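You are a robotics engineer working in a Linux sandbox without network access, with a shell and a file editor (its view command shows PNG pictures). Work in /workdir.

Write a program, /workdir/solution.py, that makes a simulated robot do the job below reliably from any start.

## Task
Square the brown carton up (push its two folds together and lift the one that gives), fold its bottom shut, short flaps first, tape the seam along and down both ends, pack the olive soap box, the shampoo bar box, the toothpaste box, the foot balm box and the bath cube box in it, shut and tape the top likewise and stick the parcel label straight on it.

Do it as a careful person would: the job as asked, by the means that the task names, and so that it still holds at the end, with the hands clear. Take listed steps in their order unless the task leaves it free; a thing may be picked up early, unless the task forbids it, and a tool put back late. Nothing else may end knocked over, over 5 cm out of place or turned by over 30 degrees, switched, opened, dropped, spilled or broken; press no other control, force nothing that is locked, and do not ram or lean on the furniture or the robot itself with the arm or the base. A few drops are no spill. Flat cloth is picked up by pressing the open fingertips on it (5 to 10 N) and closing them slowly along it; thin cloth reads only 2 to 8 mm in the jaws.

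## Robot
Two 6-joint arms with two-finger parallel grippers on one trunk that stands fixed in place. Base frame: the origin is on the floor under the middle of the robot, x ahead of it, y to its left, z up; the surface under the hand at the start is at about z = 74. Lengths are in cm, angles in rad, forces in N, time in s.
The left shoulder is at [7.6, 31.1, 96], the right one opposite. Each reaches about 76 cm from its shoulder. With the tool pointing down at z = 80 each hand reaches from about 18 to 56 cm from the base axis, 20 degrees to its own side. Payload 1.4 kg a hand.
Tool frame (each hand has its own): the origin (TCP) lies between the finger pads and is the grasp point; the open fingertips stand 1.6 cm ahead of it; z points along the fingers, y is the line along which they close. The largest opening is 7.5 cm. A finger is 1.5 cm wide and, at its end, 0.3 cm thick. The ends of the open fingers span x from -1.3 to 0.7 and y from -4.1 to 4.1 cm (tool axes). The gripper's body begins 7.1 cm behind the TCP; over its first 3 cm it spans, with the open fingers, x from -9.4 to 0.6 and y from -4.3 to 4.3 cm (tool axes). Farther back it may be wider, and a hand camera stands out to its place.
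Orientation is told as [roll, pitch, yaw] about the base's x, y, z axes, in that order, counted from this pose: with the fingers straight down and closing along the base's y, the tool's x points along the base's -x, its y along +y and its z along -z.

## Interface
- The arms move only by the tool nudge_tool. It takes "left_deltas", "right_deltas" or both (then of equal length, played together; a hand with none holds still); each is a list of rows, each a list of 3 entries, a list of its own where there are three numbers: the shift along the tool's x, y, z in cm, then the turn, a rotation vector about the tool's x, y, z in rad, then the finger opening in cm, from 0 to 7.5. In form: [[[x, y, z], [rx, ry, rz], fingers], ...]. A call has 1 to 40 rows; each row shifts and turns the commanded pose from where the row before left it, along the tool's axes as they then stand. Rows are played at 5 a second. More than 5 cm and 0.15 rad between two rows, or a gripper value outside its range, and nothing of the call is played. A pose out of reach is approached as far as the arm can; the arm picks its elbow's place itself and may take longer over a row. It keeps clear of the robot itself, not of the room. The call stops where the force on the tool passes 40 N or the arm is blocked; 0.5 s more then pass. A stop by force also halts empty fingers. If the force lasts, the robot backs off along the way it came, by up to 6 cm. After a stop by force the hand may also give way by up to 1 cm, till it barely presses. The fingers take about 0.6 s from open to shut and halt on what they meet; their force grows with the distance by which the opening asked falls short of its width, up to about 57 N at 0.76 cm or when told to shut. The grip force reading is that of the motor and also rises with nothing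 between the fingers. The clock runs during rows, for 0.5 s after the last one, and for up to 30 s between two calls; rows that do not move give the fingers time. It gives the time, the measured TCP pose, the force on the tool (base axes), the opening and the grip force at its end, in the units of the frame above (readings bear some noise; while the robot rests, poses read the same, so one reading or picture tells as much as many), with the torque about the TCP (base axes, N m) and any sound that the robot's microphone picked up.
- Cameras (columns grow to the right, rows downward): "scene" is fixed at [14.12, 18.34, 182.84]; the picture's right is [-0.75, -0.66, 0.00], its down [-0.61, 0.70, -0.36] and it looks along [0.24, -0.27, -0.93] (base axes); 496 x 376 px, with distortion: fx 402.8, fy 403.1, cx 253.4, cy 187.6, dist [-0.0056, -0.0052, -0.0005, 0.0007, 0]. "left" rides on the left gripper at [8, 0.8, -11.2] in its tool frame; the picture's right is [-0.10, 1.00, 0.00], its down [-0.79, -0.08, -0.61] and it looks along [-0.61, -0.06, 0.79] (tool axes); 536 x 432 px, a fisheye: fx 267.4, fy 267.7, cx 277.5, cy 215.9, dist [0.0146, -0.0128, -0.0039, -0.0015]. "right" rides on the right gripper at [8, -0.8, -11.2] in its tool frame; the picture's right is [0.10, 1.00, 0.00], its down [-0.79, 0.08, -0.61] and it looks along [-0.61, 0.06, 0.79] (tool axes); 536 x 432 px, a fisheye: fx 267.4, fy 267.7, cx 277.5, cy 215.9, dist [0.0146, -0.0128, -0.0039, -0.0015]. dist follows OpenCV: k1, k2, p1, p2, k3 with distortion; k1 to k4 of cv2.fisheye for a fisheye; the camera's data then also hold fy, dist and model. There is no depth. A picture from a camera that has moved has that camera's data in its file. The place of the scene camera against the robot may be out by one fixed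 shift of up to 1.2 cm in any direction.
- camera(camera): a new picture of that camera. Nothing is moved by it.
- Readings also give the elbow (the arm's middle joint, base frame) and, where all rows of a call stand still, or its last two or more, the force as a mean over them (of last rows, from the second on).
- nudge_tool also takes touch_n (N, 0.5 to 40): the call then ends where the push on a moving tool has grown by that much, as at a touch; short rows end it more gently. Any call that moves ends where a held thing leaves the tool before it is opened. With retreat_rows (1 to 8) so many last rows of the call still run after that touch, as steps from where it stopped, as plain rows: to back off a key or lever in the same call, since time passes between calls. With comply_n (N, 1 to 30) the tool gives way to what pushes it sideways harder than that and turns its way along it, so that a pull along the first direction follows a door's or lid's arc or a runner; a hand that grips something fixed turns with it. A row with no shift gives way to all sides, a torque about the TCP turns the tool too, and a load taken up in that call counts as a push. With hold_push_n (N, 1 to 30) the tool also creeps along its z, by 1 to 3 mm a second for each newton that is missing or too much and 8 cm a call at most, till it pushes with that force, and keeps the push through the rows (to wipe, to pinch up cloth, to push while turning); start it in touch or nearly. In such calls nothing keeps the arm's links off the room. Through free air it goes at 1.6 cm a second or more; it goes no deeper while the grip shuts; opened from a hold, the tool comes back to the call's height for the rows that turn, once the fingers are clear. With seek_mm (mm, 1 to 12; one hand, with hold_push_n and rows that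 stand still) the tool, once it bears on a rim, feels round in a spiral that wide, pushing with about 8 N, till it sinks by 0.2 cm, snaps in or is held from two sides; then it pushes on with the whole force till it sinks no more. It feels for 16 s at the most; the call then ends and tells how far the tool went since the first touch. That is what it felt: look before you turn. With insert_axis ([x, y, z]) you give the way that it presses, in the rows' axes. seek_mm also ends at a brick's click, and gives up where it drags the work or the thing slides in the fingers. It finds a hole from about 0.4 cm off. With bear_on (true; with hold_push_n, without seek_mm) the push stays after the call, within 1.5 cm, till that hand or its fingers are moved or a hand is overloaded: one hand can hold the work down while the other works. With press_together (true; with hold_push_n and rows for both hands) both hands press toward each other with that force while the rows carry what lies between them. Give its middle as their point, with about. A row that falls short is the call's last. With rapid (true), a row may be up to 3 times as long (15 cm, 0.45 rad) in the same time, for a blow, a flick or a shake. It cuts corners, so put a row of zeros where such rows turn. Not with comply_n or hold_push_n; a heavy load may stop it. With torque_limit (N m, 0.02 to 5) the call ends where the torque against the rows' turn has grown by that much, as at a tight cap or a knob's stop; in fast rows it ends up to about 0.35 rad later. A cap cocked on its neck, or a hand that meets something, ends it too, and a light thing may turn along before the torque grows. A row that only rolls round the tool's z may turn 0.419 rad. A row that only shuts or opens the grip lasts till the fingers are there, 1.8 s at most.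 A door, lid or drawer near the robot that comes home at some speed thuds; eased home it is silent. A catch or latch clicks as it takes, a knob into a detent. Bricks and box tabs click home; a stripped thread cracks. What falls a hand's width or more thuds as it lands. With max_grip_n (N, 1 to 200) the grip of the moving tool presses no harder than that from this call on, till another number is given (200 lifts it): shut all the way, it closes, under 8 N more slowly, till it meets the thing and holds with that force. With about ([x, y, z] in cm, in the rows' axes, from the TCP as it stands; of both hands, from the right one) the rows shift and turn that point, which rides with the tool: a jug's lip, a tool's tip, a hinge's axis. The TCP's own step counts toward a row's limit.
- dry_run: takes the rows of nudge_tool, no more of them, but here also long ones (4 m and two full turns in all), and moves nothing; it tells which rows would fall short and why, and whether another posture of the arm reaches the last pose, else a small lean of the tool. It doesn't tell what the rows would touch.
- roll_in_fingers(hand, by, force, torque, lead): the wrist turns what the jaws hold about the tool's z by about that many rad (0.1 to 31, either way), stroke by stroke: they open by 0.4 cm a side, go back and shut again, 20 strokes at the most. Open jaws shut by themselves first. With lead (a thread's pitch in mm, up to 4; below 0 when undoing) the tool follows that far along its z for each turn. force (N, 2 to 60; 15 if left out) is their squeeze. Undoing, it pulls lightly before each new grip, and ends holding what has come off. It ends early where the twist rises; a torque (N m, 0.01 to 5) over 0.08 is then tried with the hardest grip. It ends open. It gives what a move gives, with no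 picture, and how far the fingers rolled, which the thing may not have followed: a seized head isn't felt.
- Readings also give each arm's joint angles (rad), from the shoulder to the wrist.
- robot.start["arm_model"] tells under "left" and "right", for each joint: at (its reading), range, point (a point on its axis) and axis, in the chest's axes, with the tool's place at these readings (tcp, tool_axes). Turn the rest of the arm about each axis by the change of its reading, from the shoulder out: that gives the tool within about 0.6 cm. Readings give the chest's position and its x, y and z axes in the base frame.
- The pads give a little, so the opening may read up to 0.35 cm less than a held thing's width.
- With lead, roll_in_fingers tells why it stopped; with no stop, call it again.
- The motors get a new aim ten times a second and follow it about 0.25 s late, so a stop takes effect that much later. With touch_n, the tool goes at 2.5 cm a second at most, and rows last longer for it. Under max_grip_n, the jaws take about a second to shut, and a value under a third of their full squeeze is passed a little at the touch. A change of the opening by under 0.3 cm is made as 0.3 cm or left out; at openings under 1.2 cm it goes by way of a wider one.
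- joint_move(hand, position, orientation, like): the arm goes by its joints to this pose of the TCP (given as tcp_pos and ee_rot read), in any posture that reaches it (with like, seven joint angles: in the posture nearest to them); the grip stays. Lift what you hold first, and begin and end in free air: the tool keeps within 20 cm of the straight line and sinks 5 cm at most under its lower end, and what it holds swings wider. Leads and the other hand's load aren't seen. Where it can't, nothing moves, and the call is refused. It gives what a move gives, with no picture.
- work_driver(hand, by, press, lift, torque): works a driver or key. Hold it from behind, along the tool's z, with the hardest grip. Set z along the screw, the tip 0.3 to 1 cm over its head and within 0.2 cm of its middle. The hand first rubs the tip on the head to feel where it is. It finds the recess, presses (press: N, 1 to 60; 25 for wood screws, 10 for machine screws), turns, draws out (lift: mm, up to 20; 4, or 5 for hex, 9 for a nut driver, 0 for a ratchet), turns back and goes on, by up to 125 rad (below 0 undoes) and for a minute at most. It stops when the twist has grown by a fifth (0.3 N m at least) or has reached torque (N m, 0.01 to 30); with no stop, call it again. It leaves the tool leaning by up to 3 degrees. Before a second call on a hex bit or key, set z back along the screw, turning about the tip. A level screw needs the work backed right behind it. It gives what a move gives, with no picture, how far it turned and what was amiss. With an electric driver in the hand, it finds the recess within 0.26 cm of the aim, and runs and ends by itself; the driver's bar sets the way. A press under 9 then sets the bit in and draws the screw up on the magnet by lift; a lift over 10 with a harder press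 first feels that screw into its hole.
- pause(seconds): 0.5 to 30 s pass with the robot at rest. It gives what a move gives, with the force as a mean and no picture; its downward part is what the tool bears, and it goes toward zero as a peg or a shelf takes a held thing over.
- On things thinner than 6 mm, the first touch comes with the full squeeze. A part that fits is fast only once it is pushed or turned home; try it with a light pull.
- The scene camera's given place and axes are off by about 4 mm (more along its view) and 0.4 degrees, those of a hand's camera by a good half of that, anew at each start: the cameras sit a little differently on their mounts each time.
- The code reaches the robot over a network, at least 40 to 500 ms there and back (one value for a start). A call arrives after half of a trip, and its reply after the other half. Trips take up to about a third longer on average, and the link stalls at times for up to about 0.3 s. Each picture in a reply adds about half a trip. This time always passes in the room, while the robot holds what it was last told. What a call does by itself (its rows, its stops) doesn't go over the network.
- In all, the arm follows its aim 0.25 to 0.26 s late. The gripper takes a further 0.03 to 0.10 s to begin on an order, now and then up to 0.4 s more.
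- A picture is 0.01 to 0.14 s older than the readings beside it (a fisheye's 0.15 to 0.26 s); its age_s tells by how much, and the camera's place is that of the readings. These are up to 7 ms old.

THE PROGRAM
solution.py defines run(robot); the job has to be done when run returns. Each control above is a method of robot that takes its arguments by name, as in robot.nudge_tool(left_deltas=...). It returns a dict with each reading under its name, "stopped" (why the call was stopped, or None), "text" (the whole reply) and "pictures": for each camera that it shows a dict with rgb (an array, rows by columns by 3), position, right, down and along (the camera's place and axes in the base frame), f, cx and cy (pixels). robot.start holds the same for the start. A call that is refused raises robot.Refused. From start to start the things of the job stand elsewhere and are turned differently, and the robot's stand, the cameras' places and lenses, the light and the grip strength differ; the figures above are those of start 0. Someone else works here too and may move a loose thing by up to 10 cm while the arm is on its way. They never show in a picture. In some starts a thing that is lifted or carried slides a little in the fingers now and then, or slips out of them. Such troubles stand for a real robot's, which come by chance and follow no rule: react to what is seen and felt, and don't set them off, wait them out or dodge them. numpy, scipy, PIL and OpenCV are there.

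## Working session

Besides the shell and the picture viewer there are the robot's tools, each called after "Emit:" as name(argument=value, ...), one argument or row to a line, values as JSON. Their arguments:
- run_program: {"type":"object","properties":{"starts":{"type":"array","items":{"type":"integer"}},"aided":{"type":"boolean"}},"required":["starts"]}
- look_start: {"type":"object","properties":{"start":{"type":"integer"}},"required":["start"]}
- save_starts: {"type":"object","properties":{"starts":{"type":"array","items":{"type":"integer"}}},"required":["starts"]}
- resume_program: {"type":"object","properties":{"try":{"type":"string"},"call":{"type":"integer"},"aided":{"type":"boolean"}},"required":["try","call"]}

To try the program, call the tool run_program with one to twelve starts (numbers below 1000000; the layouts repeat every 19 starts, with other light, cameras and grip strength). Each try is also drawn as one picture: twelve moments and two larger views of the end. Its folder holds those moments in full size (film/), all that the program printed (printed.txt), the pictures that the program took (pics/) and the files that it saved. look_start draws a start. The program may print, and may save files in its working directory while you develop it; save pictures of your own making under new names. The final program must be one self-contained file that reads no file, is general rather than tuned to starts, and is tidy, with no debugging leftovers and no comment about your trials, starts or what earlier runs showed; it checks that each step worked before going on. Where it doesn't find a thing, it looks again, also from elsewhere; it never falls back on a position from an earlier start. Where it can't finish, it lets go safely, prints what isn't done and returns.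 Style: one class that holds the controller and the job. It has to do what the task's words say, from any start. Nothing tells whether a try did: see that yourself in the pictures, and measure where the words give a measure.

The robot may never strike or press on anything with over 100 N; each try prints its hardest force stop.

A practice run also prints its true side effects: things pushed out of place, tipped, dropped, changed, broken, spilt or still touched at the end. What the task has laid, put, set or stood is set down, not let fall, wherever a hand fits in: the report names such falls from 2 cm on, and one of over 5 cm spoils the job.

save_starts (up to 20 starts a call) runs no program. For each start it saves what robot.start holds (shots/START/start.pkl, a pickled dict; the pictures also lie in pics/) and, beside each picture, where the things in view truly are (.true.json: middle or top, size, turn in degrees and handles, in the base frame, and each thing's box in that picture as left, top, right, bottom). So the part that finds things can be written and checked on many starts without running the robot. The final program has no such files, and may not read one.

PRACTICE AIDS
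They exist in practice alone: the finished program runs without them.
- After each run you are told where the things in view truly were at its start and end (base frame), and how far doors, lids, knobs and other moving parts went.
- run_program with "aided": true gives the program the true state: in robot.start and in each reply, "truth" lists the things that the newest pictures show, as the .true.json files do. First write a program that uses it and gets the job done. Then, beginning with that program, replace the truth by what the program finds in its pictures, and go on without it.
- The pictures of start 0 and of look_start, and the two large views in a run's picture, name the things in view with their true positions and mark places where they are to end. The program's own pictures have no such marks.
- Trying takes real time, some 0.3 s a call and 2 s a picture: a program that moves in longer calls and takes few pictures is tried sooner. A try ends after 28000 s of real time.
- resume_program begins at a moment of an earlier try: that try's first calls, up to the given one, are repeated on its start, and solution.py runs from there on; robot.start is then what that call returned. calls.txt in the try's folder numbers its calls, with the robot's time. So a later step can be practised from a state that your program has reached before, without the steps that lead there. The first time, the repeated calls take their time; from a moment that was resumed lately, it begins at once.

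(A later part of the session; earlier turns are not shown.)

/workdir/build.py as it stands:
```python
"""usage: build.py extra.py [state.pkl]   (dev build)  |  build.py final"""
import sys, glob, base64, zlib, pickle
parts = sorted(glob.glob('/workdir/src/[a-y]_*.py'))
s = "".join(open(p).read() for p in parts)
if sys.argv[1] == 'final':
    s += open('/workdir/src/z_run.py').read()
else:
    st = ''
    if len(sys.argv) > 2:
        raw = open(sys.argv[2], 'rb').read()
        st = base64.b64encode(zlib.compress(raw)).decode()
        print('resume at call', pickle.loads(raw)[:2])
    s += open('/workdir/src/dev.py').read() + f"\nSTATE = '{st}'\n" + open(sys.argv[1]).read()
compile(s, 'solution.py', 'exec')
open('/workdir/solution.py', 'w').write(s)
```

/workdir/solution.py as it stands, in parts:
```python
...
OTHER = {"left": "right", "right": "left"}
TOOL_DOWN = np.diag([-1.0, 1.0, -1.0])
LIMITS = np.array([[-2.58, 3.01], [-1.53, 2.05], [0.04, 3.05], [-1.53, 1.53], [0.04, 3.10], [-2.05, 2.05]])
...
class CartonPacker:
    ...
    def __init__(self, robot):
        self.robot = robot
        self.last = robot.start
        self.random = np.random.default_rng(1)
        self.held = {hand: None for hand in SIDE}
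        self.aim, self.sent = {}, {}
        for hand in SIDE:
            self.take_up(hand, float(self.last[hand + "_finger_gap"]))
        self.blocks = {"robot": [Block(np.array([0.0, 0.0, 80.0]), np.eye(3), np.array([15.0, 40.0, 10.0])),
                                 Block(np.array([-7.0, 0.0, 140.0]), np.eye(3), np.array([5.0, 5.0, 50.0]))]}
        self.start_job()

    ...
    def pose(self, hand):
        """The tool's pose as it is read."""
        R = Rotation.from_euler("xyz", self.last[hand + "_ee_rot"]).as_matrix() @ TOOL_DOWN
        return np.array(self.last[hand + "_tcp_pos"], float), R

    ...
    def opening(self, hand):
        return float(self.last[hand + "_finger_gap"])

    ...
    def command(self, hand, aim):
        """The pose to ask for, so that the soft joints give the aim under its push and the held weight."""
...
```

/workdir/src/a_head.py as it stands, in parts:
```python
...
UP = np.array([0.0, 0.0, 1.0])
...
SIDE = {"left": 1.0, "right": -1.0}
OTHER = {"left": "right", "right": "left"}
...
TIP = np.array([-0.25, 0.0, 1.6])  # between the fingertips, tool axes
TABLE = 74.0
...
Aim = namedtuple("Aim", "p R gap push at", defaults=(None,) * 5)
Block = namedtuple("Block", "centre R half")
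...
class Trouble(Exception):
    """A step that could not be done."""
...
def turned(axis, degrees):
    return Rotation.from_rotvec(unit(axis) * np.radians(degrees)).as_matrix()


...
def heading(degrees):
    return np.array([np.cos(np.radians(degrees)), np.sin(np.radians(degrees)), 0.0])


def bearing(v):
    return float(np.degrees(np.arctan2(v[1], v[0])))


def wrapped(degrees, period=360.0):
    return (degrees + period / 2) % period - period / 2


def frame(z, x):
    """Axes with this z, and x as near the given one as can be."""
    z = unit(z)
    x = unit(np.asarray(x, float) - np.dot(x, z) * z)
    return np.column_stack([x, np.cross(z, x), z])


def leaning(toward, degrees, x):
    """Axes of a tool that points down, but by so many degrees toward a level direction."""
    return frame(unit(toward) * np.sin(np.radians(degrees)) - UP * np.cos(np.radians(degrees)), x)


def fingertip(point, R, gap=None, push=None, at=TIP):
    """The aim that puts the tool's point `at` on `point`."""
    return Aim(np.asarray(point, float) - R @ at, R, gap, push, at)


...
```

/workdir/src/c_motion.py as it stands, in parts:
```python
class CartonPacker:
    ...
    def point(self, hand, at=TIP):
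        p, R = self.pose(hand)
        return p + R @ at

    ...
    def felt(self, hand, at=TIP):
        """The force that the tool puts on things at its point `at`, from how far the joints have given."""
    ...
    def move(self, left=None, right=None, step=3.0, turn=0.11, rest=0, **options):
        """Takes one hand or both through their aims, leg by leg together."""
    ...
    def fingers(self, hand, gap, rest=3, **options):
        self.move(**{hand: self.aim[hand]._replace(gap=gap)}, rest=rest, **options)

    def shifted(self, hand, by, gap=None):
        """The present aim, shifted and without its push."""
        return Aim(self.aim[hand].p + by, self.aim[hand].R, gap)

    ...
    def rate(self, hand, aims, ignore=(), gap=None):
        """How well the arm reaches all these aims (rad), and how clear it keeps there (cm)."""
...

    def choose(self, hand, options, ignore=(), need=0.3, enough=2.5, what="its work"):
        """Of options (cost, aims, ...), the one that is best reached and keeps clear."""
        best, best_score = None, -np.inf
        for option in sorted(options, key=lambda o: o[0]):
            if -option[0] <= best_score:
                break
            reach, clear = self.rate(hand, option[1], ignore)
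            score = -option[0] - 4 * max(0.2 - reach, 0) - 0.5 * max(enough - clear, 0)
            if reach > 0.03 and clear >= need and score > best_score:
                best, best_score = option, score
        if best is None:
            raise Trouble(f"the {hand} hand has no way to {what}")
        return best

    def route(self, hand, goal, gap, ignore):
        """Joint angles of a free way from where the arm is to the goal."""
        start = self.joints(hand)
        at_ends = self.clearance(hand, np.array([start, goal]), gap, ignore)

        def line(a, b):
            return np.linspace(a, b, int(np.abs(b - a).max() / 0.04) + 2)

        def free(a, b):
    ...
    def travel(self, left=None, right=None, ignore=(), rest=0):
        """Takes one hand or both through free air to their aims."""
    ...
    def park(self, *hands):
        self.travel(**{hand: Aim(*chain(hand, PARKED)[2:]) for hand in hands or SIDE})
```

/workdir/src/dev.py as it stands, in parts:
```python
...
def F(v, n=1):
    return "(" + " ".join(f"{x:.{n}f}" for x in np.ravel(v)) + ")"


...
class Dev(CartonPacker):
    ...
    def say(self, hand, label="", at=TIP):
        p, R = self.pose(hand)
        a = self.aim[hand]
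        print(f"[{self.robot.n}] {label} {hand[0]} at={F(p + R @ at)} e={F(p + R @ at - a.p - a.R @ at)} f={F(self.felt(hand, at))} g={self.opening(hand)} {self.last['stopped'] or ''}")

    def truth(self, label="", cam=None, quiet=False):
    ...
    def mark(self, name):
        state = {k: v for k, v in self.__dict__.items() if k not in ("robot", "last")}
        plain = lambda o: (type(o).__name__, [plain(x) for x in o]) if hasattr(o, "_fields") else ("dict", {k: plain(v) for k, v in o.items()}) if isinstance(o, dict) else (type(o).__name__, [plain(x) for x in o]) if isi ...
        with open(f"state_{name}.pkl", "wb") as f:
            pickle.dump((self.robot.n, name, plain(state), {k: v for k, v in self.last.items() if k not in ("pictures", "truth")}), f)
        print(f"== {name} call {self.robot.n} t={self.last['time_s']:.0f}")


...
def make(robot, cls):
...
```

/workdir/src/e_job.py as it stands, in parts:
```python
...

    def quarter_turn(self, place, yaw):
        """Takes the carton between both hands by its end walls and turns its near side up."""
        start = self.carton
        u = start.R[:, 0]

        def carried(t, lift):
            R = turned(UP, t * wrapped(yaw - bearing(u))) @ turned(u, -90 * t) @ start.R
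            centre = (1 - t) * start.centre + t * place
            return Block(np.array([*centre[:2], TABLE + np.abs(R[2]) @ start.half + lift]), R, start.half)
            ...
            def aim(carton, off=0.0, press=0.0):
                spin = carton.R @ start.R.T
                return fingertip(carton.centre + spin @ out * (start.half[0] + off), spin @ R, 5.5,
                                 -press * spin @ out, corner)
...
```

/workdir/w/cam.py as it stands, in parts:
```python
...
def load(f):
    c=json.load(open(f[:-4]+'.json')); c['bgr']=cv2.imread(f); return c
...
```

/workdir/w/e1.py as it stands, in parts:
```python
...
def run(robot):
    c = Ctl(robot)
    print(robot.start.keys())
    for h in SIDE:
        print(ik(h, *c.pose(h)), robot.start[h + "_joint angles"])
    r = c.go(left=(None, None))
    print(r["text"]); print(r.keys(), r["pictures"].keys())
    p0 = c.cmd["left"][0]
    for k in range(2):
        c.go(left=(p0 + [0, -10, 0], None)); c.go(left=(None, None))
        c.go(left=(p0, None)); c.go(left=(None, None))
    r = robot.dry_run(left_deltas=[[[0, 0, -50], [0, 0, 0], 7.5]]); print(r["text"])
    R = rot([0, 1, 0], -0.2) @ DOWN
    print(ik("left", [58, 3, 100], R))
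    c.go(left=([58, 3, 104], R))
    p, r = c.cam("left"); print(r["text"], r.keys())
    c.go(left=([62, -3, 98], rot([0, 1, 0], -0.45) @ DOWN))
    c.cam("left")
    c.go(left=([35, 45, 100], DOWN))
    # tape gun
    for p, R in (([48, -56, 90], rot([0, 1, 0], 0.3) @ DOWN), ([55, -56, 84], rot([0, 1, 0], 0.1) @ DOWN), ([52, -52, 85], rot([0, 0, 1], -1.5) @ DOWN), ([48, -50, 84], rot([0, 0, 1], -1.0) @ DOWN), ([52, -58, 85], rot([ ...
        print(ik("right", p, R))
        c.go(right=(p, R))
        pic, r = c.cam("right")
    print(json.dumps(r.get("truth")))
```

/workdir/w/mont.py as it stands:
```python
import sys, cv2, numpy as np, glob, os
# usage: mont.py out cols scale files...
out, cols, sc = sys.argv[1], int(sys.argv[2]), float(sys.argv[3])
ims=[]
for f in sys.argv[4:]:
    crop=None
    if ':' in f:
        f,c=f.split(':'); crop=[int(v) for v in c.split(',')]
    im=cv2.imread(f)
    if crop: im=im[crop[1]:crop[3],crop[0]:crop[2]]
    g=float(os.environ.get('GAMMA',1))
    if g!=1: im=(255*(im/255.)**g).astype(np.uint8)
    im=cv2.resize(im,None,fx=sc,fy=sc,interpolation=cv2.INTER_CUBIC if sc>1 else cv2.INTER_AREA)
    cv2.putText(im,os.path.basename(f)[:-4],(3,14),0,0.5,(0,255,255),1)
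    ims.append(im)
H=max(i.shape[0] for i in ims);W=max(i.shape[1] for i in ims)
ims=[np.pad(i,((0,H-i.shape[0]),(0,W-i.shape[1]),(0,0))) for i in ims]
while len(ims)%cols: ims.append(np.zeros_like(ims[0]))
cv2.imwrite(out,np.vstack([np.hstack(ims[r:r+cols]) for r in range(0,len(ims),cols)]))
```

```bash
cd /workdir; python3 - <<'E'
s=open('src/e_job.py').read()
i=s.index("    def quarter_turn")
s=s[:i]+'''    def stand_up(self, place, yaw):
        """Takes the lying carton by the upper flap at its near end and stands it on its far end."""
        start = self.carton
        u = start.R[:, 0]

        def carried(t, bend, lift):
            R = turned(UP, t * wrapped(yaw - bearing(u))) @ turned(u, -bend - (90 - bend) * t) @ start.R
            centre = (1 - t) * start.centre + t * place
            return Block(np.array([*centre[:2], TABLE + np.abs(R[2]) @ start.half + lift]), R, start.half)

        def grasp(along, sweep, bend, side):
            G = frame(turned([0, 1, 0], sweep) @ [0, 0, -1], [side, 0, 0])
            spot = np.array([along, 8.15, 10.8])
            R = turned(u, -bend) @ start.R @ G
            first = Aim(start.centre + start.R @ spot, R, 4.5)
            way = [carried(t, bend, 1.6) for t in np.linspace(0, 1, 7)] + [carried(1, bend, -0.2)]
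            aims = [Aim(b.centre + b.R @ spot, b.R @ G, 0.0) for b in way]
            cost = bend / 40 + abs(along) / 20
            return cost, [first._replace(p=first.p - 6 * R[:, 2]), first, *aims, aims[-1]._replace(p=aims[-1].p + 5 * UP, gap=3.0)]

        options = [grasp(*choice) for choice in itertools.product((-7, -3.5, 0, 3.5, 7), range(-45, 46, 15),
                                                                  (10, 20, 30), (1, -1))]
        hand, (_, aims) = self.either_hand(options, ("carton",), what="stand the carton up")
        self.travel(**{hand: aims[0]})
        self.move(**{hand: aims[1]}, step=2.0)
        self.fingers(hand, 0.0, max_grip_n=25)
        self.truth("gripped"); self.say(hand)
        self.move(**{hand: aims[2:-2]}, step=2.5, turn=0.09)
        self.truth("turned", "scene"); self.say(hand)
        self.move(**{hand: aims[-2]}, step=0.8)
        self.truth("down"); self.say(hand)
        self.fingers(hand, 3.0)
        self.move(**{hand: aims[-1]}, step=2.0)
        self.carton = carried(1, 0, 0)
        self.blocks["carton"] = [self.carton]
'''
open('src/e_job.py','w').write(s)
s=open('src/c_motion.py').read()
i=s.index("    def choose("); j=s.index("    def route(")
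s=s[:i]+'''    def best(self, hand, options, ignore, need, enough):
        """Of options (cost, aims, ...), the one that is best reached and keeps clear, with its score."""
        best, best_score = None, -np.inf
        for option in sorted(options, key=lambda o: o[0]):
            if -option[0] <= best_score:
                break
            reach, clear = self.rate(hand, option[1], ignore)
            score = -option[0] - 4 * max(0.25 - reach, 0) - 0.5 * max(enough - clear, 0)
            if reach > 0.03 and clear >= need and score > best_score:
                best, best_score = option, score
        return best_score, best

    def choose(self, hand, options, ignore=(), need=0.3, enough=2.5, what="do its work"):
        option = self.best(hand, options, ignore, need, enough)[1]
        if option is None:
            raise Trouble(f"the {hand} hand has no way to {what}")
        return option

    def either_hand(self, options, ignore=(), need=0.3, enough=2.5, what="do the work"):
        found = {hand: self.best(hand, options, ignore, need, enough) for hand in SIDE}
        hand = max(SIDE, key=lambda h: found[h][0])
        if found[hand][1] is None:
            raise Trouble(f"neither hand has a way to {what}")
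        return hand, found[hand][1]

'''+s[j:]
open('src/c_motion.py','w').write(s)
E
cat > w/e21.py <<'E'

def run(robot):
    c, stage = make(robot, Dev)
    t = c.T["brown carton"]
    u = heading(t["yaw"]); v = np.cross(UP, u)
    o = np.array(t["centre"][:2] + [82.35]) + 1.1 * u
    c.carton = Block(o, np.column_stack([u, UP, -v]), np.array([11.85, 8.35, 13.05]))
    c.blocks["carton"] = [c.carton]
    c.stand_up(np.array([41.0, -6, 0]), -60)
    c.park()
    T = c.truth("end", "scene")
    print({k: (x.get("centre") or x.get("top")) for k, x in T.items()})
    c.mark("bottom_up")
E
python3 build.py w/e21.py runs/021_start17/state_squared.pkl
```

```text
resume at call (29, 'squared')
```

Emit:
resume_program(
  try="021_start17",
  call=29,
  aided=true,
)

```text
start 17: the program ran to its end; ended at 61 s after 10 calls; force stops 0; side effects: none; picture: runs/041_start17/film.png
truly, at the start (base frame, cm): brown carton middle [44.0, -7.0, 74.2], turned -90.0 degrees; olive soap box middle [37.2, 25.6, 75.5], turned -82.0 degrees; brown carton inside top [39.5, -7.0, 82.3], turned -90.0 degrees; shampoo bar box middle [47.0, 14.9, 75.5], turned 52.0 degrees; toothpaste box middle [51.0, 26.6, 75.5], turned 82.0 degrees; foot balm box middle [61.7, 2.4, 75.8], turned -160.0 degrees; bath cube box middle [64.6, 19.1, 75.6], turned -110.0 degrees; parcel label middle [66.0, -35.0, 81.5], turned -90.0 degrees; brown carton front bottom flap middle [34.9, -7.0, 74.2], turned to 0.0 degrees (shut 90.0, open 0.0); brown carton left bottom flap middle [35.3, -3.5, 74.8], turned to 0.0 degrees (shut 90.0, open 0.0); brown carton back bottom flap middle [34.9, -23.0, 75.1], turned to 0.0 degrees (shut 90.0, open 0.0); brown carton left wall middle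 [44.0, -3.5, 74.8], turned to 2.0 degrees (shut 90.0, open 0.0); brown carton back wall middle [44.0, -23.0, 75.1], turned to 178.0 degrees (shut 90.0, open 0.0); brown carton front top flap middle [53.1, -7.0, 74.2], turned to 0.0 degrees (shut 90.0, open 0.0); brown carton left top flap middle [52.7, -3.5, 74.8], turned to 0.0 degrees (shut 90.0, open 0.0); brown carton back top flap middle [53.1, -23.0, 75.1], turned to 0.0 degrees (shut 90.0, open 0.0)
truly, at the end (base frame, cm): brown carton middle [33.3, -8.9, 87.1], turned -59.0 degrees; olive soap box middle [37.2, 25.6, 75.5], turned -82.0 degrees; brown carton inside top [40.3, -4.7, 91.6], turned -59.0 degrees; shampoo bar box middle [47.0, 14.9, 75.5], turned 52.0 degrees; toothpaste box middle [51.0, 26.6, 75.5], turned 82.0 degrees; foot balm box middle [61.7, 2.4, 75.8], turned -160.0 degrees; bath cube box middle [64.6, 19.1, 75.6], turned -110.0 degrees; parcel label middle [66.0, -35.0, 81.5], turned -90.0 degrees
truly, parts that move: brown carton front bottom flap turns from 90 (shut) to 0 (open) degrees: 0 at the start, 0 to 0 on the way, 0 at the end; brown carton left bottom flap turns from 90 (shut) to 0 (open) degrees: 0 at the start, 0 to 0 on the way, -0 at the end; brown carton back bottom flap turns from 90 (shut) to 0 (open) degrees: 0 at the start, -13 to 0.9 on the way, 0.9 at the end; brown carton left wall turns from 90 (shut) to 0 (open) degrees: 2 at the start, 2 to 82.5 on the way, 77.7 at the end; brown carton back wall turns from 90 (shut) to 0 (open) degrees: 178 at the start, 97.5 to 178 on the way, 102.2 at the end; brown carton front top flap turns from 90 (shut) to 0 (open) degrees: 0 at the start, 0 to 2.2 on the way, 1.4 at the end; brown carton left top flap turns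 from 90 (shut) to 0 (open) degrees: 0 at the start, 0 to 0 on the way, -0 at the end; brown carton back top flap turns from 90 (shut) to 0 (open) degrees: 0 at the start, 0 to 0 on the way, -0 at the end
  T32 gripped wall=80 bbf=-13 ftf=1  
[32]  l at=(34.8 -7.5 91.1) e=(0.2 -0.1 0.9) f=(0.8 -0.5 -1.7) g=0.33 
  T34 turned wall=78 ftf=2 ([33.2, -8.5, 87.4], -60.0, 89) 
[34]  l at=(48.8 -2.8 98.6) e=(0.1 0.3 0.1) f=(-0.0 -0.9 -0.4) g=0.3 
  T35 down wall=78 ftf=1 ([33.4, -8.9, 87.1], -59.0, 90) 
[35]  l at=(49.1 -3.3 97.9) e=(0.4 -0.2 1.2) f=(0.4 -1.0 -1.9) g=0.3 
  T39 end wall=0  ([33.3, -8.9, 87.1], -59.0, 90) 
{'brown carton': [33.3, -8.9, 87.1], 'olive soap box': [37.2, 25.6, 75.5], 'inside': [40.3, -4.7, 91.6], 'shampoo bar box': [47.0, 14.9, 75.5], 'toothpaste box': [51.0, 26.6, 75.5], 'foot balm box': [61.7, 2.4, 75.8], 'bath cube box': [64.6, 19.1, 75.6], 'parcel label': [66.0, -35.0, 81.5]}
== bottom_up call 39 t=61
```

```bash
cd /workdir; ls runs/041_start17/pics runs/041_start17/film; python3 w/mont.py w/m.png 2 1.6 runs/041_start17/pics/*_scene.png
```

```text
runs/041_start17/film:
00_35s.png
01_35s.png
02_35s.png
03_42s.png
04_52s.png
05_52s.png
06_52s.png
07_52s.png
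08_61s.png
09_61s.png
10_61s.png
11_61s.png

runs/041_start17/pics:
036_scene.json
036_scene.png
043_scene.json
043_scene.png
049_scene.json
049_scene.png
```

View /workdir/w/m.png

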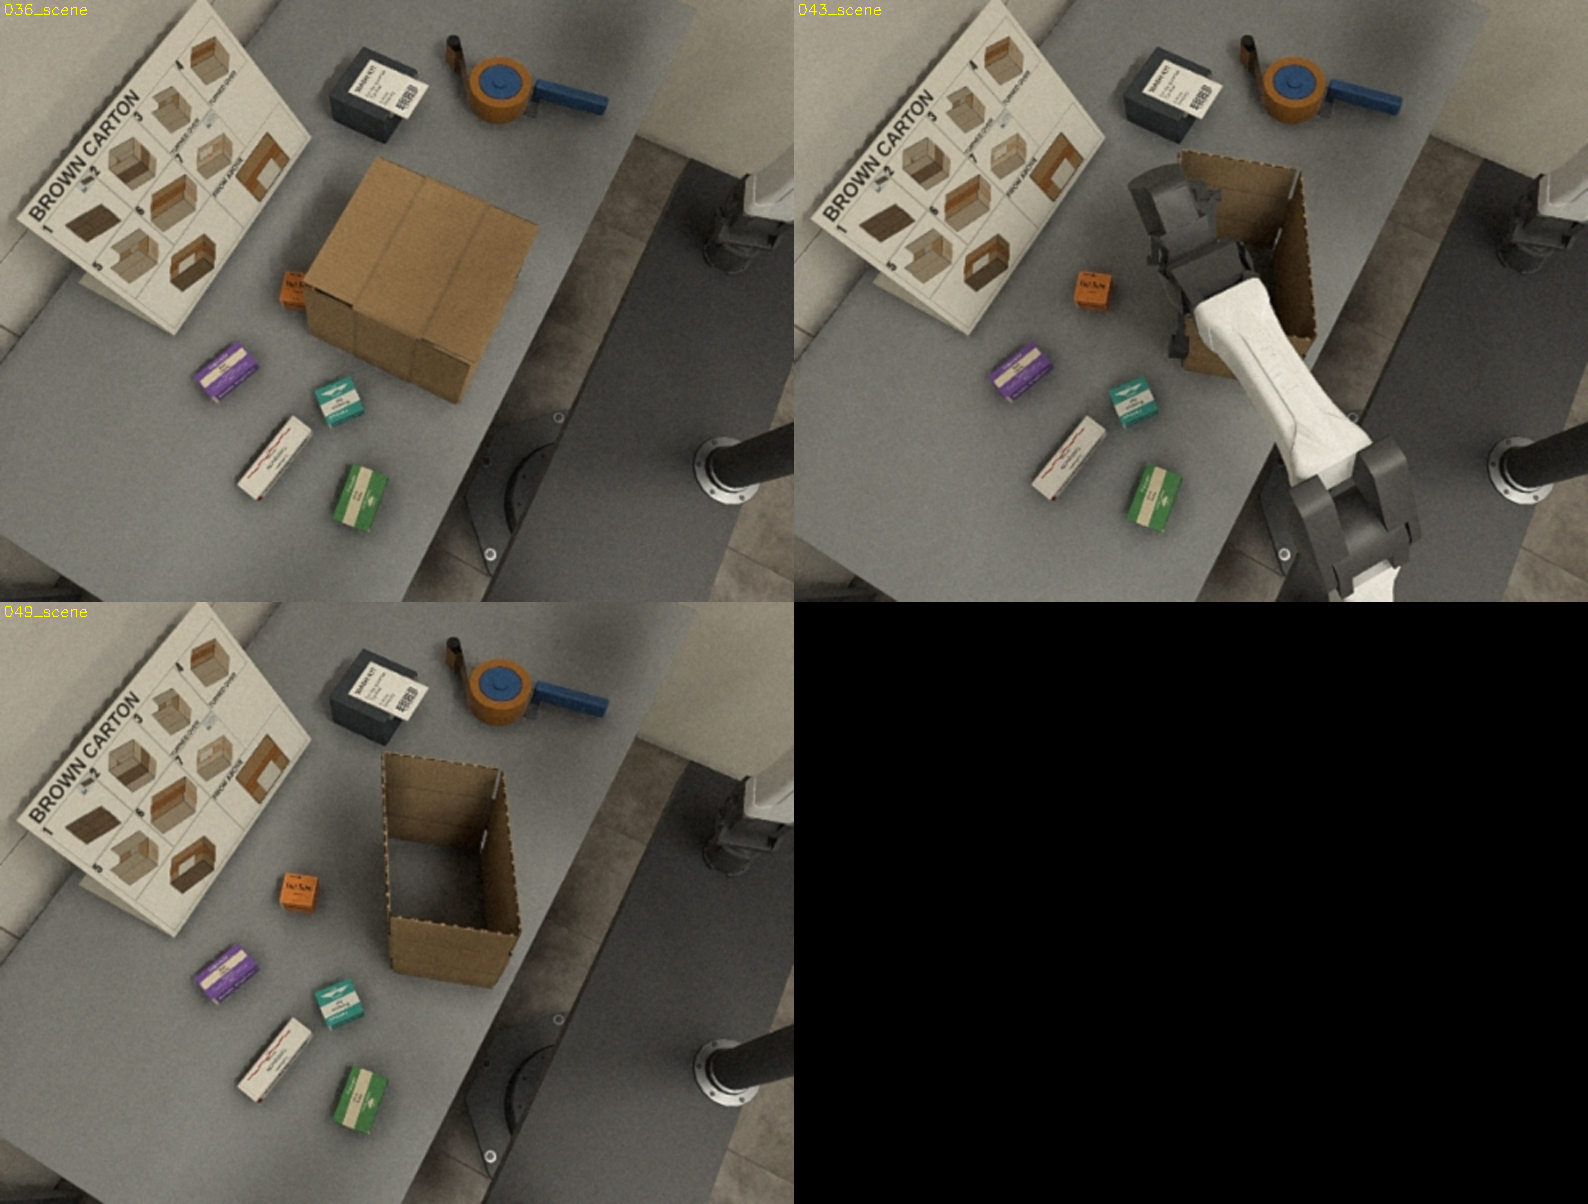

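```bash
cd /workdir; cat > w/e22.py <<'E'

def run(robot):
    c, stage = make(robot, Dev)
    t = c.T["brown carton"]
    u = heading(t["yaw"]); v = np.cross(UP, u)
    th = np.radians(77.7)
    w = np.cos(th) * u + np.sin(th) * v; n = np.cross(w, UP)
    o = np.array(t["centre"][:2] + [91.8]) + 8.17 * w
    c.blocks["carton"] = [Block(np.array([*o[:2], 87.05]), turned(UP, t["yaw"]), np.array([13, 8.35, 13.05]))]
    def maker(hand, lean, side, skew):
        out = -SIDE[hand] * n
        hinge = o - SIDE[hand] * 11.5 * u
        R = turned(out, skew) @ leaning(-out, lean, side * out)
        def A(phi, off=0.0, r=6.0):
            f = np.radians(phi)
            spoke = np.cos(f) * UP - np.sin(f) * out
            normal = np.sin(f) * UP + np.cos(f) * out
            return fingertip(hinge + r * spoke + (0.5 + off) * normal, R, 0.0)
        return abs(lean - 35) / 40 + abs(skew) / 40, [A(0, 3), A(0), A(45), A(90), A(125)], A, (lean, side, skew)
    A = {}
    for hand in SIDE:
        b = c.choose(hand, [maker(hand, l, s, k) for l in (25, 35, 45) for s in (1, -1) for k in (-15, 0, 15)], ("carton", "arm"))
        print(b[3], c.rate(hand, b[1], ("carton", "arm")))
        A[hand] = b[2]
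    c.travel(**{h: A[h](0, 3.5) for h in SIDE})
    for cam in ("left", "right"): c.truth("", cam)
    def note(label):
        c.truth(label); print("      ", *(F(c.felt(h)) + F(c.point(h) - c.aim[h].p - c.aim[h].R @ TIP) for h in SIDE))
    for phi in (0, 15, 30, 50, 70, 90, 110, 130):
        c.move(**{h: A[h](phi) for h in SIDE}, step=1.5); note(phi)
        if phi == 50: c.truth("", "right")
    c.truth("", "scene", True); c.truth("", "left", True)
    c.move(**{h: [A[h](90), A[h](60), A[h](30), A[h](15, 2)] for h in SIDE}, step=1.5); note("back")
    c.move(**{h: c.shifted(h, 4 * UP - 3 * SIDE[h] * n) for h in SIDE})
    for cam in ("left", "right"): c.truth("", cam)
    c.park(); c.truth("", "scene")
    c.mark("shorts")
E
python3 build.py w/e22.py runs/041_start17/state_bottom_up.pkl
```

```text
resume at call (39, 'bottom_up')
```

Emit:
resume_program(
  try="041_start17",
  call=39,
  aided=true,
)

```text
start 17: the program ran to its end; ended at 86 s after 20 calls; force stops 0; side effects: none; picture: runs/042_start17/film.png
truly, at the start (base frame, cm): brown carton middle [44.0, -7.0, 74.2], turned -90.0 degrees; olive soap box middle [37.2, 25.6, 75.5], turned -82.0 degrees; brown carton inside top [39.5, -7.0, 82.3], turned -90.0 degrees; shampoo bar box middle [47.0, 14.9, 75.5], turned 52.0 degrees; toothpaste box middle [51.0, 26.6, 75.5], turned 82.0 degrees; foot balm box middle [61.7, 2.4, 75.8], turned -160.0 degrees; bath cube box middle [64.6, 19.1, 75.6], turned -110.0 degrees; parcel label middle [66.0, -35.0, 81.5], turned -90.0 degrees; brown carton front bottom flap middle [34.9, -7.0, 74.2], turned to 0.0 degrees (shut 90.0, open 0.0); brown carton left bottom flap middle [35.3, -3.5, 74.8], turned to 0.0 degrees (shut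 90.0, open 0.0); brown carton back bottom flap middle [34.9, -23.0, 75.1], turned to 0.0 degrees (shut 90.0, open 0.0); brown carton left wall middle [44.0, -3.5, 74.8], turned to 2.0 degrees (shut 90.0, open 0.0); brown carton back wall middle [44.0, -23.0, 75.1], turned to 178.0 degrees (shut 90.0, open 0.0); brown carton front top flap middle [53.1, -7.0, 74.2], turned to 0.0 degrees (shut 90.0, open 0.0); brown carton left top flap middle [52.7, -3.5, 74.8], turned to 0.0 degrees (shut 90.0, open 0.0); brown carton back top flap middle [53.1, -23.0, 75.1], turned to 0.0 degrees (shut 90.0, open 0.0)
truly, at the end (base frame, cm): brown carton middle [33.6, -12.0, 87.1], turned -13.0 degrees; olive soap box middle [37.2, 25.6, 75.5], turned -82.0 degrees; brown carton inside top [35.5, -4.1, 91.6], turned -13.0 degrees; shampoo bar box middle [47.0, 14.9, 75.5], turned 52.0 degrees; toothpaste box middle [51.0, 26.6, 75.5], turned 82.0 degrees; foot balm box middle [61.7, 2.4, 75.8], turned -160.0 degrees; bath cube box middle [64.6, 19.1, 75.6], turned -110.0 degrees; parcel label middle [66.0, -35.0, 81.5], turned -90.0 degrees
truly, parts that move: brown carton front bottom flap turns from 90 (shut) to 0 (open) degrees: 0 at the start, -7.7 to 0 on the way, -1.3 at the end; brown carton left bottom flap turns from 90 (shut) to 0 (open) degrees: 0 at the start, 0 to 7.2 on the way, 1.4 at the end; brown carton back bottom flap turns from 90 (shut) to 0 (open) degrees: 0 at the start, -13 to 2.2 on the way, -1.4 at the end; brown carton left wall turns from 90 (shut) to 0 (open) degrees: 2 at the start, 2 to 82.5 on the way, 47.8 at the end; brown carton back wall turns from 90 (shut) to 0 (open) degrees: 178 at the start, 97.5 to 178 on the way, 132.2 at the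 end; brown carton front top flap turns from 90 (shut) to 0 (open) degrees: 0 at the start, -3.1 to 1.3 on the way, -3.1 at the end; brown carton left top flap turns from 90 (shut) to 0 (open) degrees: 0 at the start, 0 to 0 on the way, -0 at the end; brown carton back top flap turns from 90 (shut) to 0 (open) degrees: 0 at the start, 0 to 0.2 on the way, 0.2 at the end
(35, 1, 0) (np.float64(0.7309261210275686), np.float64(7.052581424333683))
(25, 1, 15) (np.float64(0.26230354458613014), np.float64(5.383928768854602))
  T41  wall=78 bbf=1 ([33.3, -8.9, 87.1], -59.0, 90) 
  T42  wall=78 bbf=1 ([33.3, -8.9, 87.1], -59.0, 90) 
  T43 0 wall=78 bbf=1 lbf=2 rbf=2 ([33.3, -8.6, 87.1], -59.0, 90) 
       (0.3 -0.5 -0.3)(-0.3 0.4 -0.2) (-0.0 -0.1 0.6)(0.1 -0.2 -0.2)
  T44 15 wall=66 lbf=5 rbf=6 ([30.8, -11.0, 87.1], -40.0, 90) 
       (0.3 -1.1 -0.4)(-0.4 0.6 -0.2) (-0.4 0.5 0.3)(0.4 -0.5 -0.1)
  T45 30 wall=52 bbf=-2 fbf=-1 lbf=4 rbf=6 ([29.4, -10.1, 87.1], -33.0, 90) 
       (1.0 -1.6 -0.9)(-0.8 0.9 -0.3) (-0.5 1.0 -1.3)(0.8 -0.6 0.5)
  T46 50 wall=40 bbf=-4 fbf=-4 lbf=7 rbf=7 ([29.4, -8.6, 87.1], -29.0, 90) 
       (2.3 -3.0 -4.3)(-1.0 0.9 0.5) (-1.2 2.0 -3.5)(2.0 -0.8 1.6)
  T47  wall=40 bbf=-4 fbf=-4 lbf=7 rbf=7 ([29.4, -8.6, 87.1], -29.0, 90) 
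  T48 70 wall=29 bbf=-8 fbf=-5 lbf=7 rbf=10 ([29.9, -7.6, 87.1], -24.0, 90) 
       (3.2 -4.3 -7.2)(-0.8 0.5 1.5) (-1.7 2.5 -5.4)(3.3 -0.7 2.7)
  T49 90 wall=18 bbf=-7 fbf=-5 lbf=6 rbf=8 ([32.1, -7.0, 87.1], -15.0, 90) 
       (2.3 -3.2 -7.4)(0.3 -0.5 2.4) (-1.0 2.5 -4.3)(2.0 -0.6 1.8)
  T50 110 wall=13 bbf=-10 fbf=-6 lbf=5 rbf=11 ([32.3, -6.7, 87.1], -15.0, 90) 
       (2.5 -3.4 -9.1)(0.8 -1.1 3.3) (0.4 2.0 -7.8)(2.7 0.5 3.4)
  T51 130 wall=12 bbf=-10 fbf=-8 ftf=-3 lbf=6 rbf=10 ([32.4, -6.5, 87.1], -14.0, 90) 
       (2.0 -2.8 -9.2)(1.2 -2.0 3.8) (3.5 2.6 -13.1)(2.6 1.6 5.2)
  T54 back wall=48 bbf=-1 fbf=-1 lbf=1 rbf=1 ([33.6, -12.0, 87.1], -13.0, 90) 
       (-0.4 0.2 0.6)(0.2 -0.1 -0.1) (-0.0 0.2 -0.2)(-0.1 0.1 0.1)
  T56  wall=48 bbf=-1 fbf=-1 lbf=1 rbf=1 ([33.6, -12.0, 87.1], -13.0, 90) 
  T57  wall=48 bbf=-1 fbf=-1 lbf=1 rbf=1 ([33.6, -12.0, 87.1], -13.0, 90) 
  T59  wall=0  ([33.6, -12.0, 87.1], -13.0, 90) 
== shorts call 59 t=86
```

```bash
cd /workdir
cat > w/e22.py <<'E'

def run(robot):
    c, stage = make(robot, Dev)
    t = c.T["brown carton"]
    u = heading(t["yaw"]); v = np.cross(UP, u)
    front = np.array(t["centre"][:2] + [91.8])
    o = front + 8.17 * v
    c.blocks["carton"] = [Block(np.array([*o[:2], 87.05]), turned(UP, t["yaw"]), np.array([13, 8.35, 13.05]))]
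    def note(label):
        c.truth(label); print("      ", *(F(c.felt(h)) + F(c.point(h) - c.aim[h].p - c.aim[h].R @ TIP) for h in SIDE))
    def short(hand, wall):
        holder = OTHER[hand]
        out = -SIDE[hand] * u
        def hold(s, sweep, side):
            R = leaning(out, sweep, side * out)
            p = o + wall * 8.17 * v - s * out + 6.2 * UP
            return abs(sweep - 25) / 60 - s / 30, [Aim(p + 5 * UP, R, 4.0), Aim(p, R, 4.0)], (s, sweep, side)
        b = c.choose(holder, [hold(s, w, k) for s in (2, 5, 8) for w in (0, 15, 30, 45) for k in (1, -1)], ("carton", "arm"))
        print(b[2], c.rate(holder, b[1], ("carton", "arm")))
        c.travel(**{holder: b[1][0]})
        c.move(**{holder: b[1][1]}, step=2)
        c.fingers(holder, 0.0, max_grip_n=40)
        c.move(**{holder: c.aim[holder]._replace(push=-3 * UP)})
        def maker(lean, side, skew):
            hinge = o + 11.5 * out
            R = turned(out, skew) @ leaning(-out, lean, side * out)
            def A(phi, off=0.0, r=6.3):
                f = np.radians(phi)
                spoke = np.cos(f) * UP - np.sin(f) * out
                normal = np.sin(f) * UP + np.cos(f) * out
                return fingertip(hinge + r * spoke + (0.5 + off) * normal + wall * v * np.interp(phi, [45, 90], [2.5, 0.5]), R, 0.0)
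            return abs(lean - 30) / 40 + abs(skew) / 20 + 0.5 * (side > 0), [A(0, 3), A(0), A(45), A(90), A(125)], A, (lean, side, skew)
        b = c.choose(hand, [maker(l, s, k) for l in (20, 30, 40) for s in (1, -1) for k in (-15, 0, 15)], ("carton",))
        print(b[3], c.rate(hand, b[1], ("carton",)))
        A = b[2]
        c.travel(**{hand: A(0, 4.5)})
        for cam in ("left", "right"): c.truth("", cam)
        for phi in (0, 15, 30, 50, 70, 90, 110, 130):
            c.move(**{hand: A(phi)}, step=1.5); note(phi)
        c.truth("", "scene", True); c.truth("", hand, True)
        c.move(**{hand: [A(90), A(60), A(30), A(15, 2)]}, step=1.5); note("back")
        c.move(**{hand: c.shifted(hand, 4 * UP + 3 * out)})
        c.move(**{holder: c.aim[holder]._replace(push=None)})
        c.fingers(holder, 3.0)
        c.move(**{holder: c.shifted(holder, 5 * UP)})
        note("free")
    short("right", -1)
    c.park(); c.truth("", "scene")
    c.mark("short1")
    short("left", 1)
    c.park(); c.truth("", "scene")
    c.mark("shorts")
E
python3 build.py w/e22.py runs/041_start17/state_bottom_up.pkl
```

```text
resume at call (39, 'bottom_up')
```

Emit:
resume_program(
  try="041_start17",
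  call=39,
  aided=true,
)

```text
start 17: the program crashed; ended at 86 s after 18 calls; force stops 0; side effects: kit carton right bottom is still touched; kit carton front bottom is still touched; picture: runs/043_start17/film.png
truly, at the start (base frame, cm): brown carton middle [44.0, -7.0, 74.2], turned -90.0 degrees; olive soap box middle [37.2, 25.6, 75.5], turned -82.0 degrees; brown carton inside top [39.5, -7.0, 82.3], turned -90.0 degrees; shampoo bar box middle [47.0, 14.9, 75.5], turned 52.0 degrees; toothpaste box middle [51.0, 26.6, 75.5], turned 82.0 degrees; foot balm box middle [61.7, 2.4, 75.8], turned -160.0 degrees; bath cube box middle [64.6, 19.1, 75.6], turned -110.0 degrees; parcel label middle [66.0, -35.0, 81.5], turned -90.0 degrees; brown carton front bottom flap middle [34.9, -7.0, 74.2], turned to 0.0 degrees (shut 90.0, open 0.0); brown carton left bottom flap middle [35.3, -3.5, 74.8], turned to 0.0 degrees (shut 90.0, open 0.0); brown carton back bottom flap middle [34.9, -23.0, 75.1], turned to 0.0 degrees (shut 90.0, open 0.0); brown carton left wall middle [44.0, -3.5, 74.8], turned to 2.0 degrees (shut 90.0, open 0.0); brown carton back wall middle [44.0, -23.0, 75.1], turned to 178.0 degrees (shut 90.0, open 0.0); brown carton front top flap middle [53.1, -7.0, 74.2], turned to 0.0 degrees (shut 90.0, open 0.0); brown carton left top flap middle [52.7, -3.5, 74.8], turned to 0.0 degrees (shut 90.0, open 0.0); brown carton back top flap middle [53.1, -23.0, 75.1], turned to 0.0 degrees (shut 90.0, open 0.0)
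truly, at the end (base frame, cm): brown carton middle [32.4, -9.4, 87.1], turned -59.0 degrees; olive soap box middle [37.2, 25.6, 75.5], turned -82.0 degrees; brown carton inside top [39.3, -5.3, 91.8], turned -59.0 degrees; shampoo bar box middle [47.0, 14.9, 75.5], turned 52.0 degrees; toothpaste box middle [51.0, 26.6, 75.5], turned 82.0 degrees; foot balm box middle [61.7, 2.4, 75.8], turned -160.0 degrees; bath cube box middle [64.6, 19.1, 75.6], turned -110.0 degrees; parcel label middle [66.0, -35.0, 81.5], turned -90.0 degrees; brown carton right bottom flap middle [45.0, -14.9, 96.0], turned to 2.4 degrees (shut 90.0, open 0.0); brown carton front bottom flap middle [32.3, -9.5, 96.3], turned to 0.4 degrees (shut 90.0, open 0.0); brown carton left bottom flap middle [33.1, 5.0, 96.0], turned to -0.0 degrees (shut 90.0, open 0.0); brown carton right wall middle [45.2, -14.9, 87.3], turned to 92.7 degrees (shut 90.0, open 0.0); brown carton left wall middle [33.2, 5.1, 87.3], turned to 92.7 degrees (shut 90.0, open 0.0); brown carton back bottom flap middle [45.8, -0.5, 96.6], turned to 1.3 degrees (shut 90.0, open 0.0); brown carton back wall middle [46.0, -0.4, 87.4], turned to 87.3 degrees (shut 90.0, open 0.0); brown carton right top flap middle [45.3, -14.8, 78.6], turned to -0.0 degrees (shut 90.0, open 0.0)
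truly, parts that move: brown carton front bottom flap turns from 90 (shut) to 0 (open) degrees: 0 at the start, -2 to 0.4 on the way, 0.4 at the end; brown carton left bottom flap turns from 90 (shut) to 0 (open) degrees: 0 at the start, 0 to 0 on the way, -0 at the end; brown carton back bottom flap turns from 90 (shut) to 0 (open) degrees: 0 at the start, 0 to 1.4 on the way, 1.3 at the end; brown carton left wall turns from 90 (shut) to 0 (open) degrees: 2 at the start, 2 to 123.3 on the way, 92.7 at the end; brown carton back wall turns from 90 (shut) to 0 (open) degrees: 178 at the start, 56.7 to 178 on the way, 87.3 at the end; brown carton front top flap turns from 90 (shut) to 0 (open) degrees: 0 at the start, 0 to 1.4 on the way, 1.3 at the end; brown carton left top flap turns from 90 (shut) to 0 (open) degrees: 0 at the start, 0 to 0 on the way, -0 at the end; brown carton back top flap turns from 90 (shut) to 0 (open) degrees: 0 at the start, 0 to 0 on the way, 0 at the end
(8, 30, -1) (np.float64(0.5620790555923083), np.float64(6.463722047725019))
(20, -1, 15) (np.float64(0.1432391816615033), np.float64(1.1739093853574145))
  T45  wall=78 bbf=1 fbf=-1 ([32.8, -9.2, 87.1], -58.0, 90) 
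  T46  wall=78 bbf=1 fbf=-1 ([32.8, -9.2, 87.1], -58.0, 90) 
  T47 0 wall=89 bbf=1 fbf=-1 rbf=3 ([32.8, -9.2, 87.1], -58.0, 90) 
       (-0.1 -0.2 -2.7)(-0.0 0.3 -0.2) (-0.2 0.6 -0.1)(0.3 -0.4 -0.2)
  T48 15 wall=99 bbf=1 fbf=-1 rbf=5 ([32.8, -9.2, 87.1], -58.0, 90) 
       (-0.1 -0.2 -2.7)(-0.0 0.3 -0.2) (-0.8 1.1 -0.1)(0.7 -0.6 -0.2)
  T49 30 wall=110 bbf=1 fbf=-1 rbf=6 ([32.8, -9.2, 87.1], -58.0, 90) 
       (-0.1 -0.2 -2.7)(-0.0 0.3 -0.2) (-1.0 1.5 -0.5)(0.9 -0.7 -0.1)
  T50 50 wall=120 bbf=1 fbf=-1 rbf=6 ([32.9, -9.2, 87.1], -58.0, 90) 
       (-0.1 -0.2 -2.7)(-0.0 0.3 -0.2) (-1.5 2.1 -1.2)(1.3 -0.8 0.1)
  T51 70 wall=123 bbf=1 fbf=-2 rbf=6 ([32.9, -9.2, 87.1], -57.0, 90) 
       (-0.1 -0.2 -2.7)(-0.0 0.3 -0.2) (-1.4 3.9 -3.9)(1.6 -0.9 1.0)
  T52 90 wall=123 bbf=1 fbf=-2 rbf=6 ([32.9, -9.1, 87.1], -58.0, 90) 
       (-0.1 -0.3 -2.8)(-0.1 0.3 -0.2) (-1.3 4.3 -4.9)(1.7 -0.8 1.4)
  T53 110 wall=123 bbf=1 fbf=-2 rbf=7 ([32.9, -9.1, 87.1], -57.0, 90) 
       (-0.2 -0.3 -2.8)(-0.0 0.3 -0.2) (1.0 7.8 -11.9)(1.8 -0.4 3.8)
  T54 130 wall=123 bbf=1 fbf=-2 rbf=7 ([33.0, -9.0, 87.1], -57.0, 90) 
       (-0.3 -0.4 -2.7)(0.0 0.3 -0.2) (3.0 9.5 -16.7)(1.4 0.7 5.9)
  T57 back wall=93 bbf=1 rbf=2 ([32.4, -9.4, 87.1], -59.0, 89) 
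       (0.4 -0.0 -2.9)(-0.3 0.2 -0.2) (-0.3 0.4 0.2)(0.0 -0.1 -0.0)
Traceback (most recent call last):
  File "solution.py", line 705, in run
    short("right", -1)
    ~~~~~^^^^^^^^^^^^^
  File "solution.py", line 700, in short
    c.move(**{hand: c.shifted(hand, 4 * UP + 3 * out)})
    ~~~~~~^^^^^^^^^^^^^^^^^^^^^^^^^^^^^^^^^^^^^^^^^^^^^
  File "solution.py", line 260, in move
    raise Trouble(f"the {hand} arm does not reach far enough")
<run_path>.Trouble: the right arm does not reach far enough
```

```bash
cd /workdir
cat > w/e23.py <<'E'

def run(robot):
    c, stage = make(robot, Dev)
    t = c.T["brown carton"]
    u = heading(t["yaw"]); v = np.cross(UP, u)
    th = np.radians(77.7)
    w = np.cos(th) * u + np.sin(th) * v; n = np.cross(w, UP)
    o = np.array(t["centre"][:2] + [91.8]) + 8.17 * w
    c.blocks["carton"] = [Block(np.array([*o[:2], 87.05]), turned(UP, t["yaw"]), np.array([13, 8.35, 13.05]))]
    def fold(hand, hinge, out, offsets, tag):
        along = np.cross(UP, out)
        def maker(side, offset, sweep):
            def A(phi, lam, gap, push=0.0, r=5.2):
                spoke = turned(along, -phi) @ UP
                normal = turned(along, -phi) @ out
                R = turned(along, -lam) @ turned(out, sweep) @ frame(-UP, side * along)
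                outer = np.sign(R[:, 1] @ normal)
                at = TIP + [0, outer * max(gap, 0.35) / 2, 0]
                return fingertip(hinge + side * offset * along + r * spoke + 0.35 * normal, R, gap, -push * UP, at)
            first = A(0, 0, 0.0)
            return abs(sweep) / 30, [first._replace(p=first.p + 5 * UP, gap=3.5), first, A(40, 40, 0.0, 4), A(70, 30, 1.8, 5), A(110, 20, 3, 5)], A, (side, offset, sweep)
        b = c.choose(hand, [maker(s, k, sw) for s in (1, -1) for k in offsets for sw in (-30, -20, -10, 0, 10, 20, 30)], ("carton",))
        print(b[3], c.rate(hand, b[1], ("carton",)))
        A = b[2]
        def note(label):
            c.truth(label); a = c.aim[hand]; f = c.felt(hand, a.at)
            print("      f(out,along,up)", F([f @ out, f @ along, f[2]]), "e", F(c.point(hand, a.at) - a.p - a.R @ a.at), c.opening(hand))
        c.travel(**{hand: b[1][0]})
        c.move(**{hand: b[1][1]._replace(gap=3.5)}, step=2)
        c.truth("", hand)
        c.fingers(hand, 0.0, max_grip_n=40); note("shut")
        for a in ((0, 0, 0.0, 3), (20, 20, 0.0, 4), (40, 40, 0.0, 4), (55, 38, 1.2, 5), (70, 32, 2.0, 5), (90, 25, 2.8, 5), (110, 20, 3.0, 5)):
            c.move(**{hand: A(*a)}, step=1.5, turn=0.08); note(a)
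        c.truth("", "scene", True)
        for a in ((90, 20, 3.0, 0), (70, 15, 3.0), (50, 10, 3.5)):
            c.move(**{hand: A(*a)}, step=1.5); note(a)
        c.move(**{hand: c.shifted(hand, 7 * UP)}); note("free")
        c.mark(tag)
    fold("right", o + 11.5 * u, n, (3,), "short1")
    c.park(); c.truth("", "scene")
E
python3 build.py w/e23.py runs/041_start17/state_bottom_up.pkl; cat > w/dry.py <<'E'
"""runs solution.py against a fake robot that follows exactly (reach check). usage: dry.py"""
import sys, pickle, numpy as np
from scipy.spatial.transform import Rotation
g = {}; exec(open('/workdir/solution.py').read(), g)
class R:
    Refused = RuntimeError
    def __init__(s):
        s.start = pickle.load(open('/workdir/shots/17/start.pkl', 'rb')); s.n = 0; s.t = 0
    def reply(s):
        c = s.c; d = dict(c.last, stopped=None, text="", truth=None)
        for h in ("left", "right"):
            p, Rm = c.command(h, c.aim[h]._replace(push=None)) if False else (c.aim[h].p, c.aim[h].R)
            d[h + "_tcp_pos"] = p; d[h + "_ee_rot"] = Rotation.from_matrix(Rm @ g["TOOL_DOWN"].T).as_euler("xyz"); d[h + "_finger_gap"] = c.aim[h].gap
        return d
    def nudge_tool(s, **k):
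        s.n += 1; s.t += 0.5 + 0.2 * len(k.get("left_deltas") or k.get("right_deltas")); return s.reply()
    def camera(s, **k): return s.reply()
    def pause(s, **k): return s.reply()
r = R(); make = g["make"]
def mk(robot, cls):
    c, st = make(robot, cls); r.c = c; c.mark = lambda n: print("==", n); return c, st
g["make"] = mk
g["run"](r); print("calls", r.n, "time", round(r.t))
E
python3 w/dry.py | grep -v "f(out" | tail
```

```text
resume at call (39, 'bottom_up')
(-1, 3, 20) (np.float64(0.27964317427211083), np.float64(5.376820100923906))
== short1
calls 15 time 21
```

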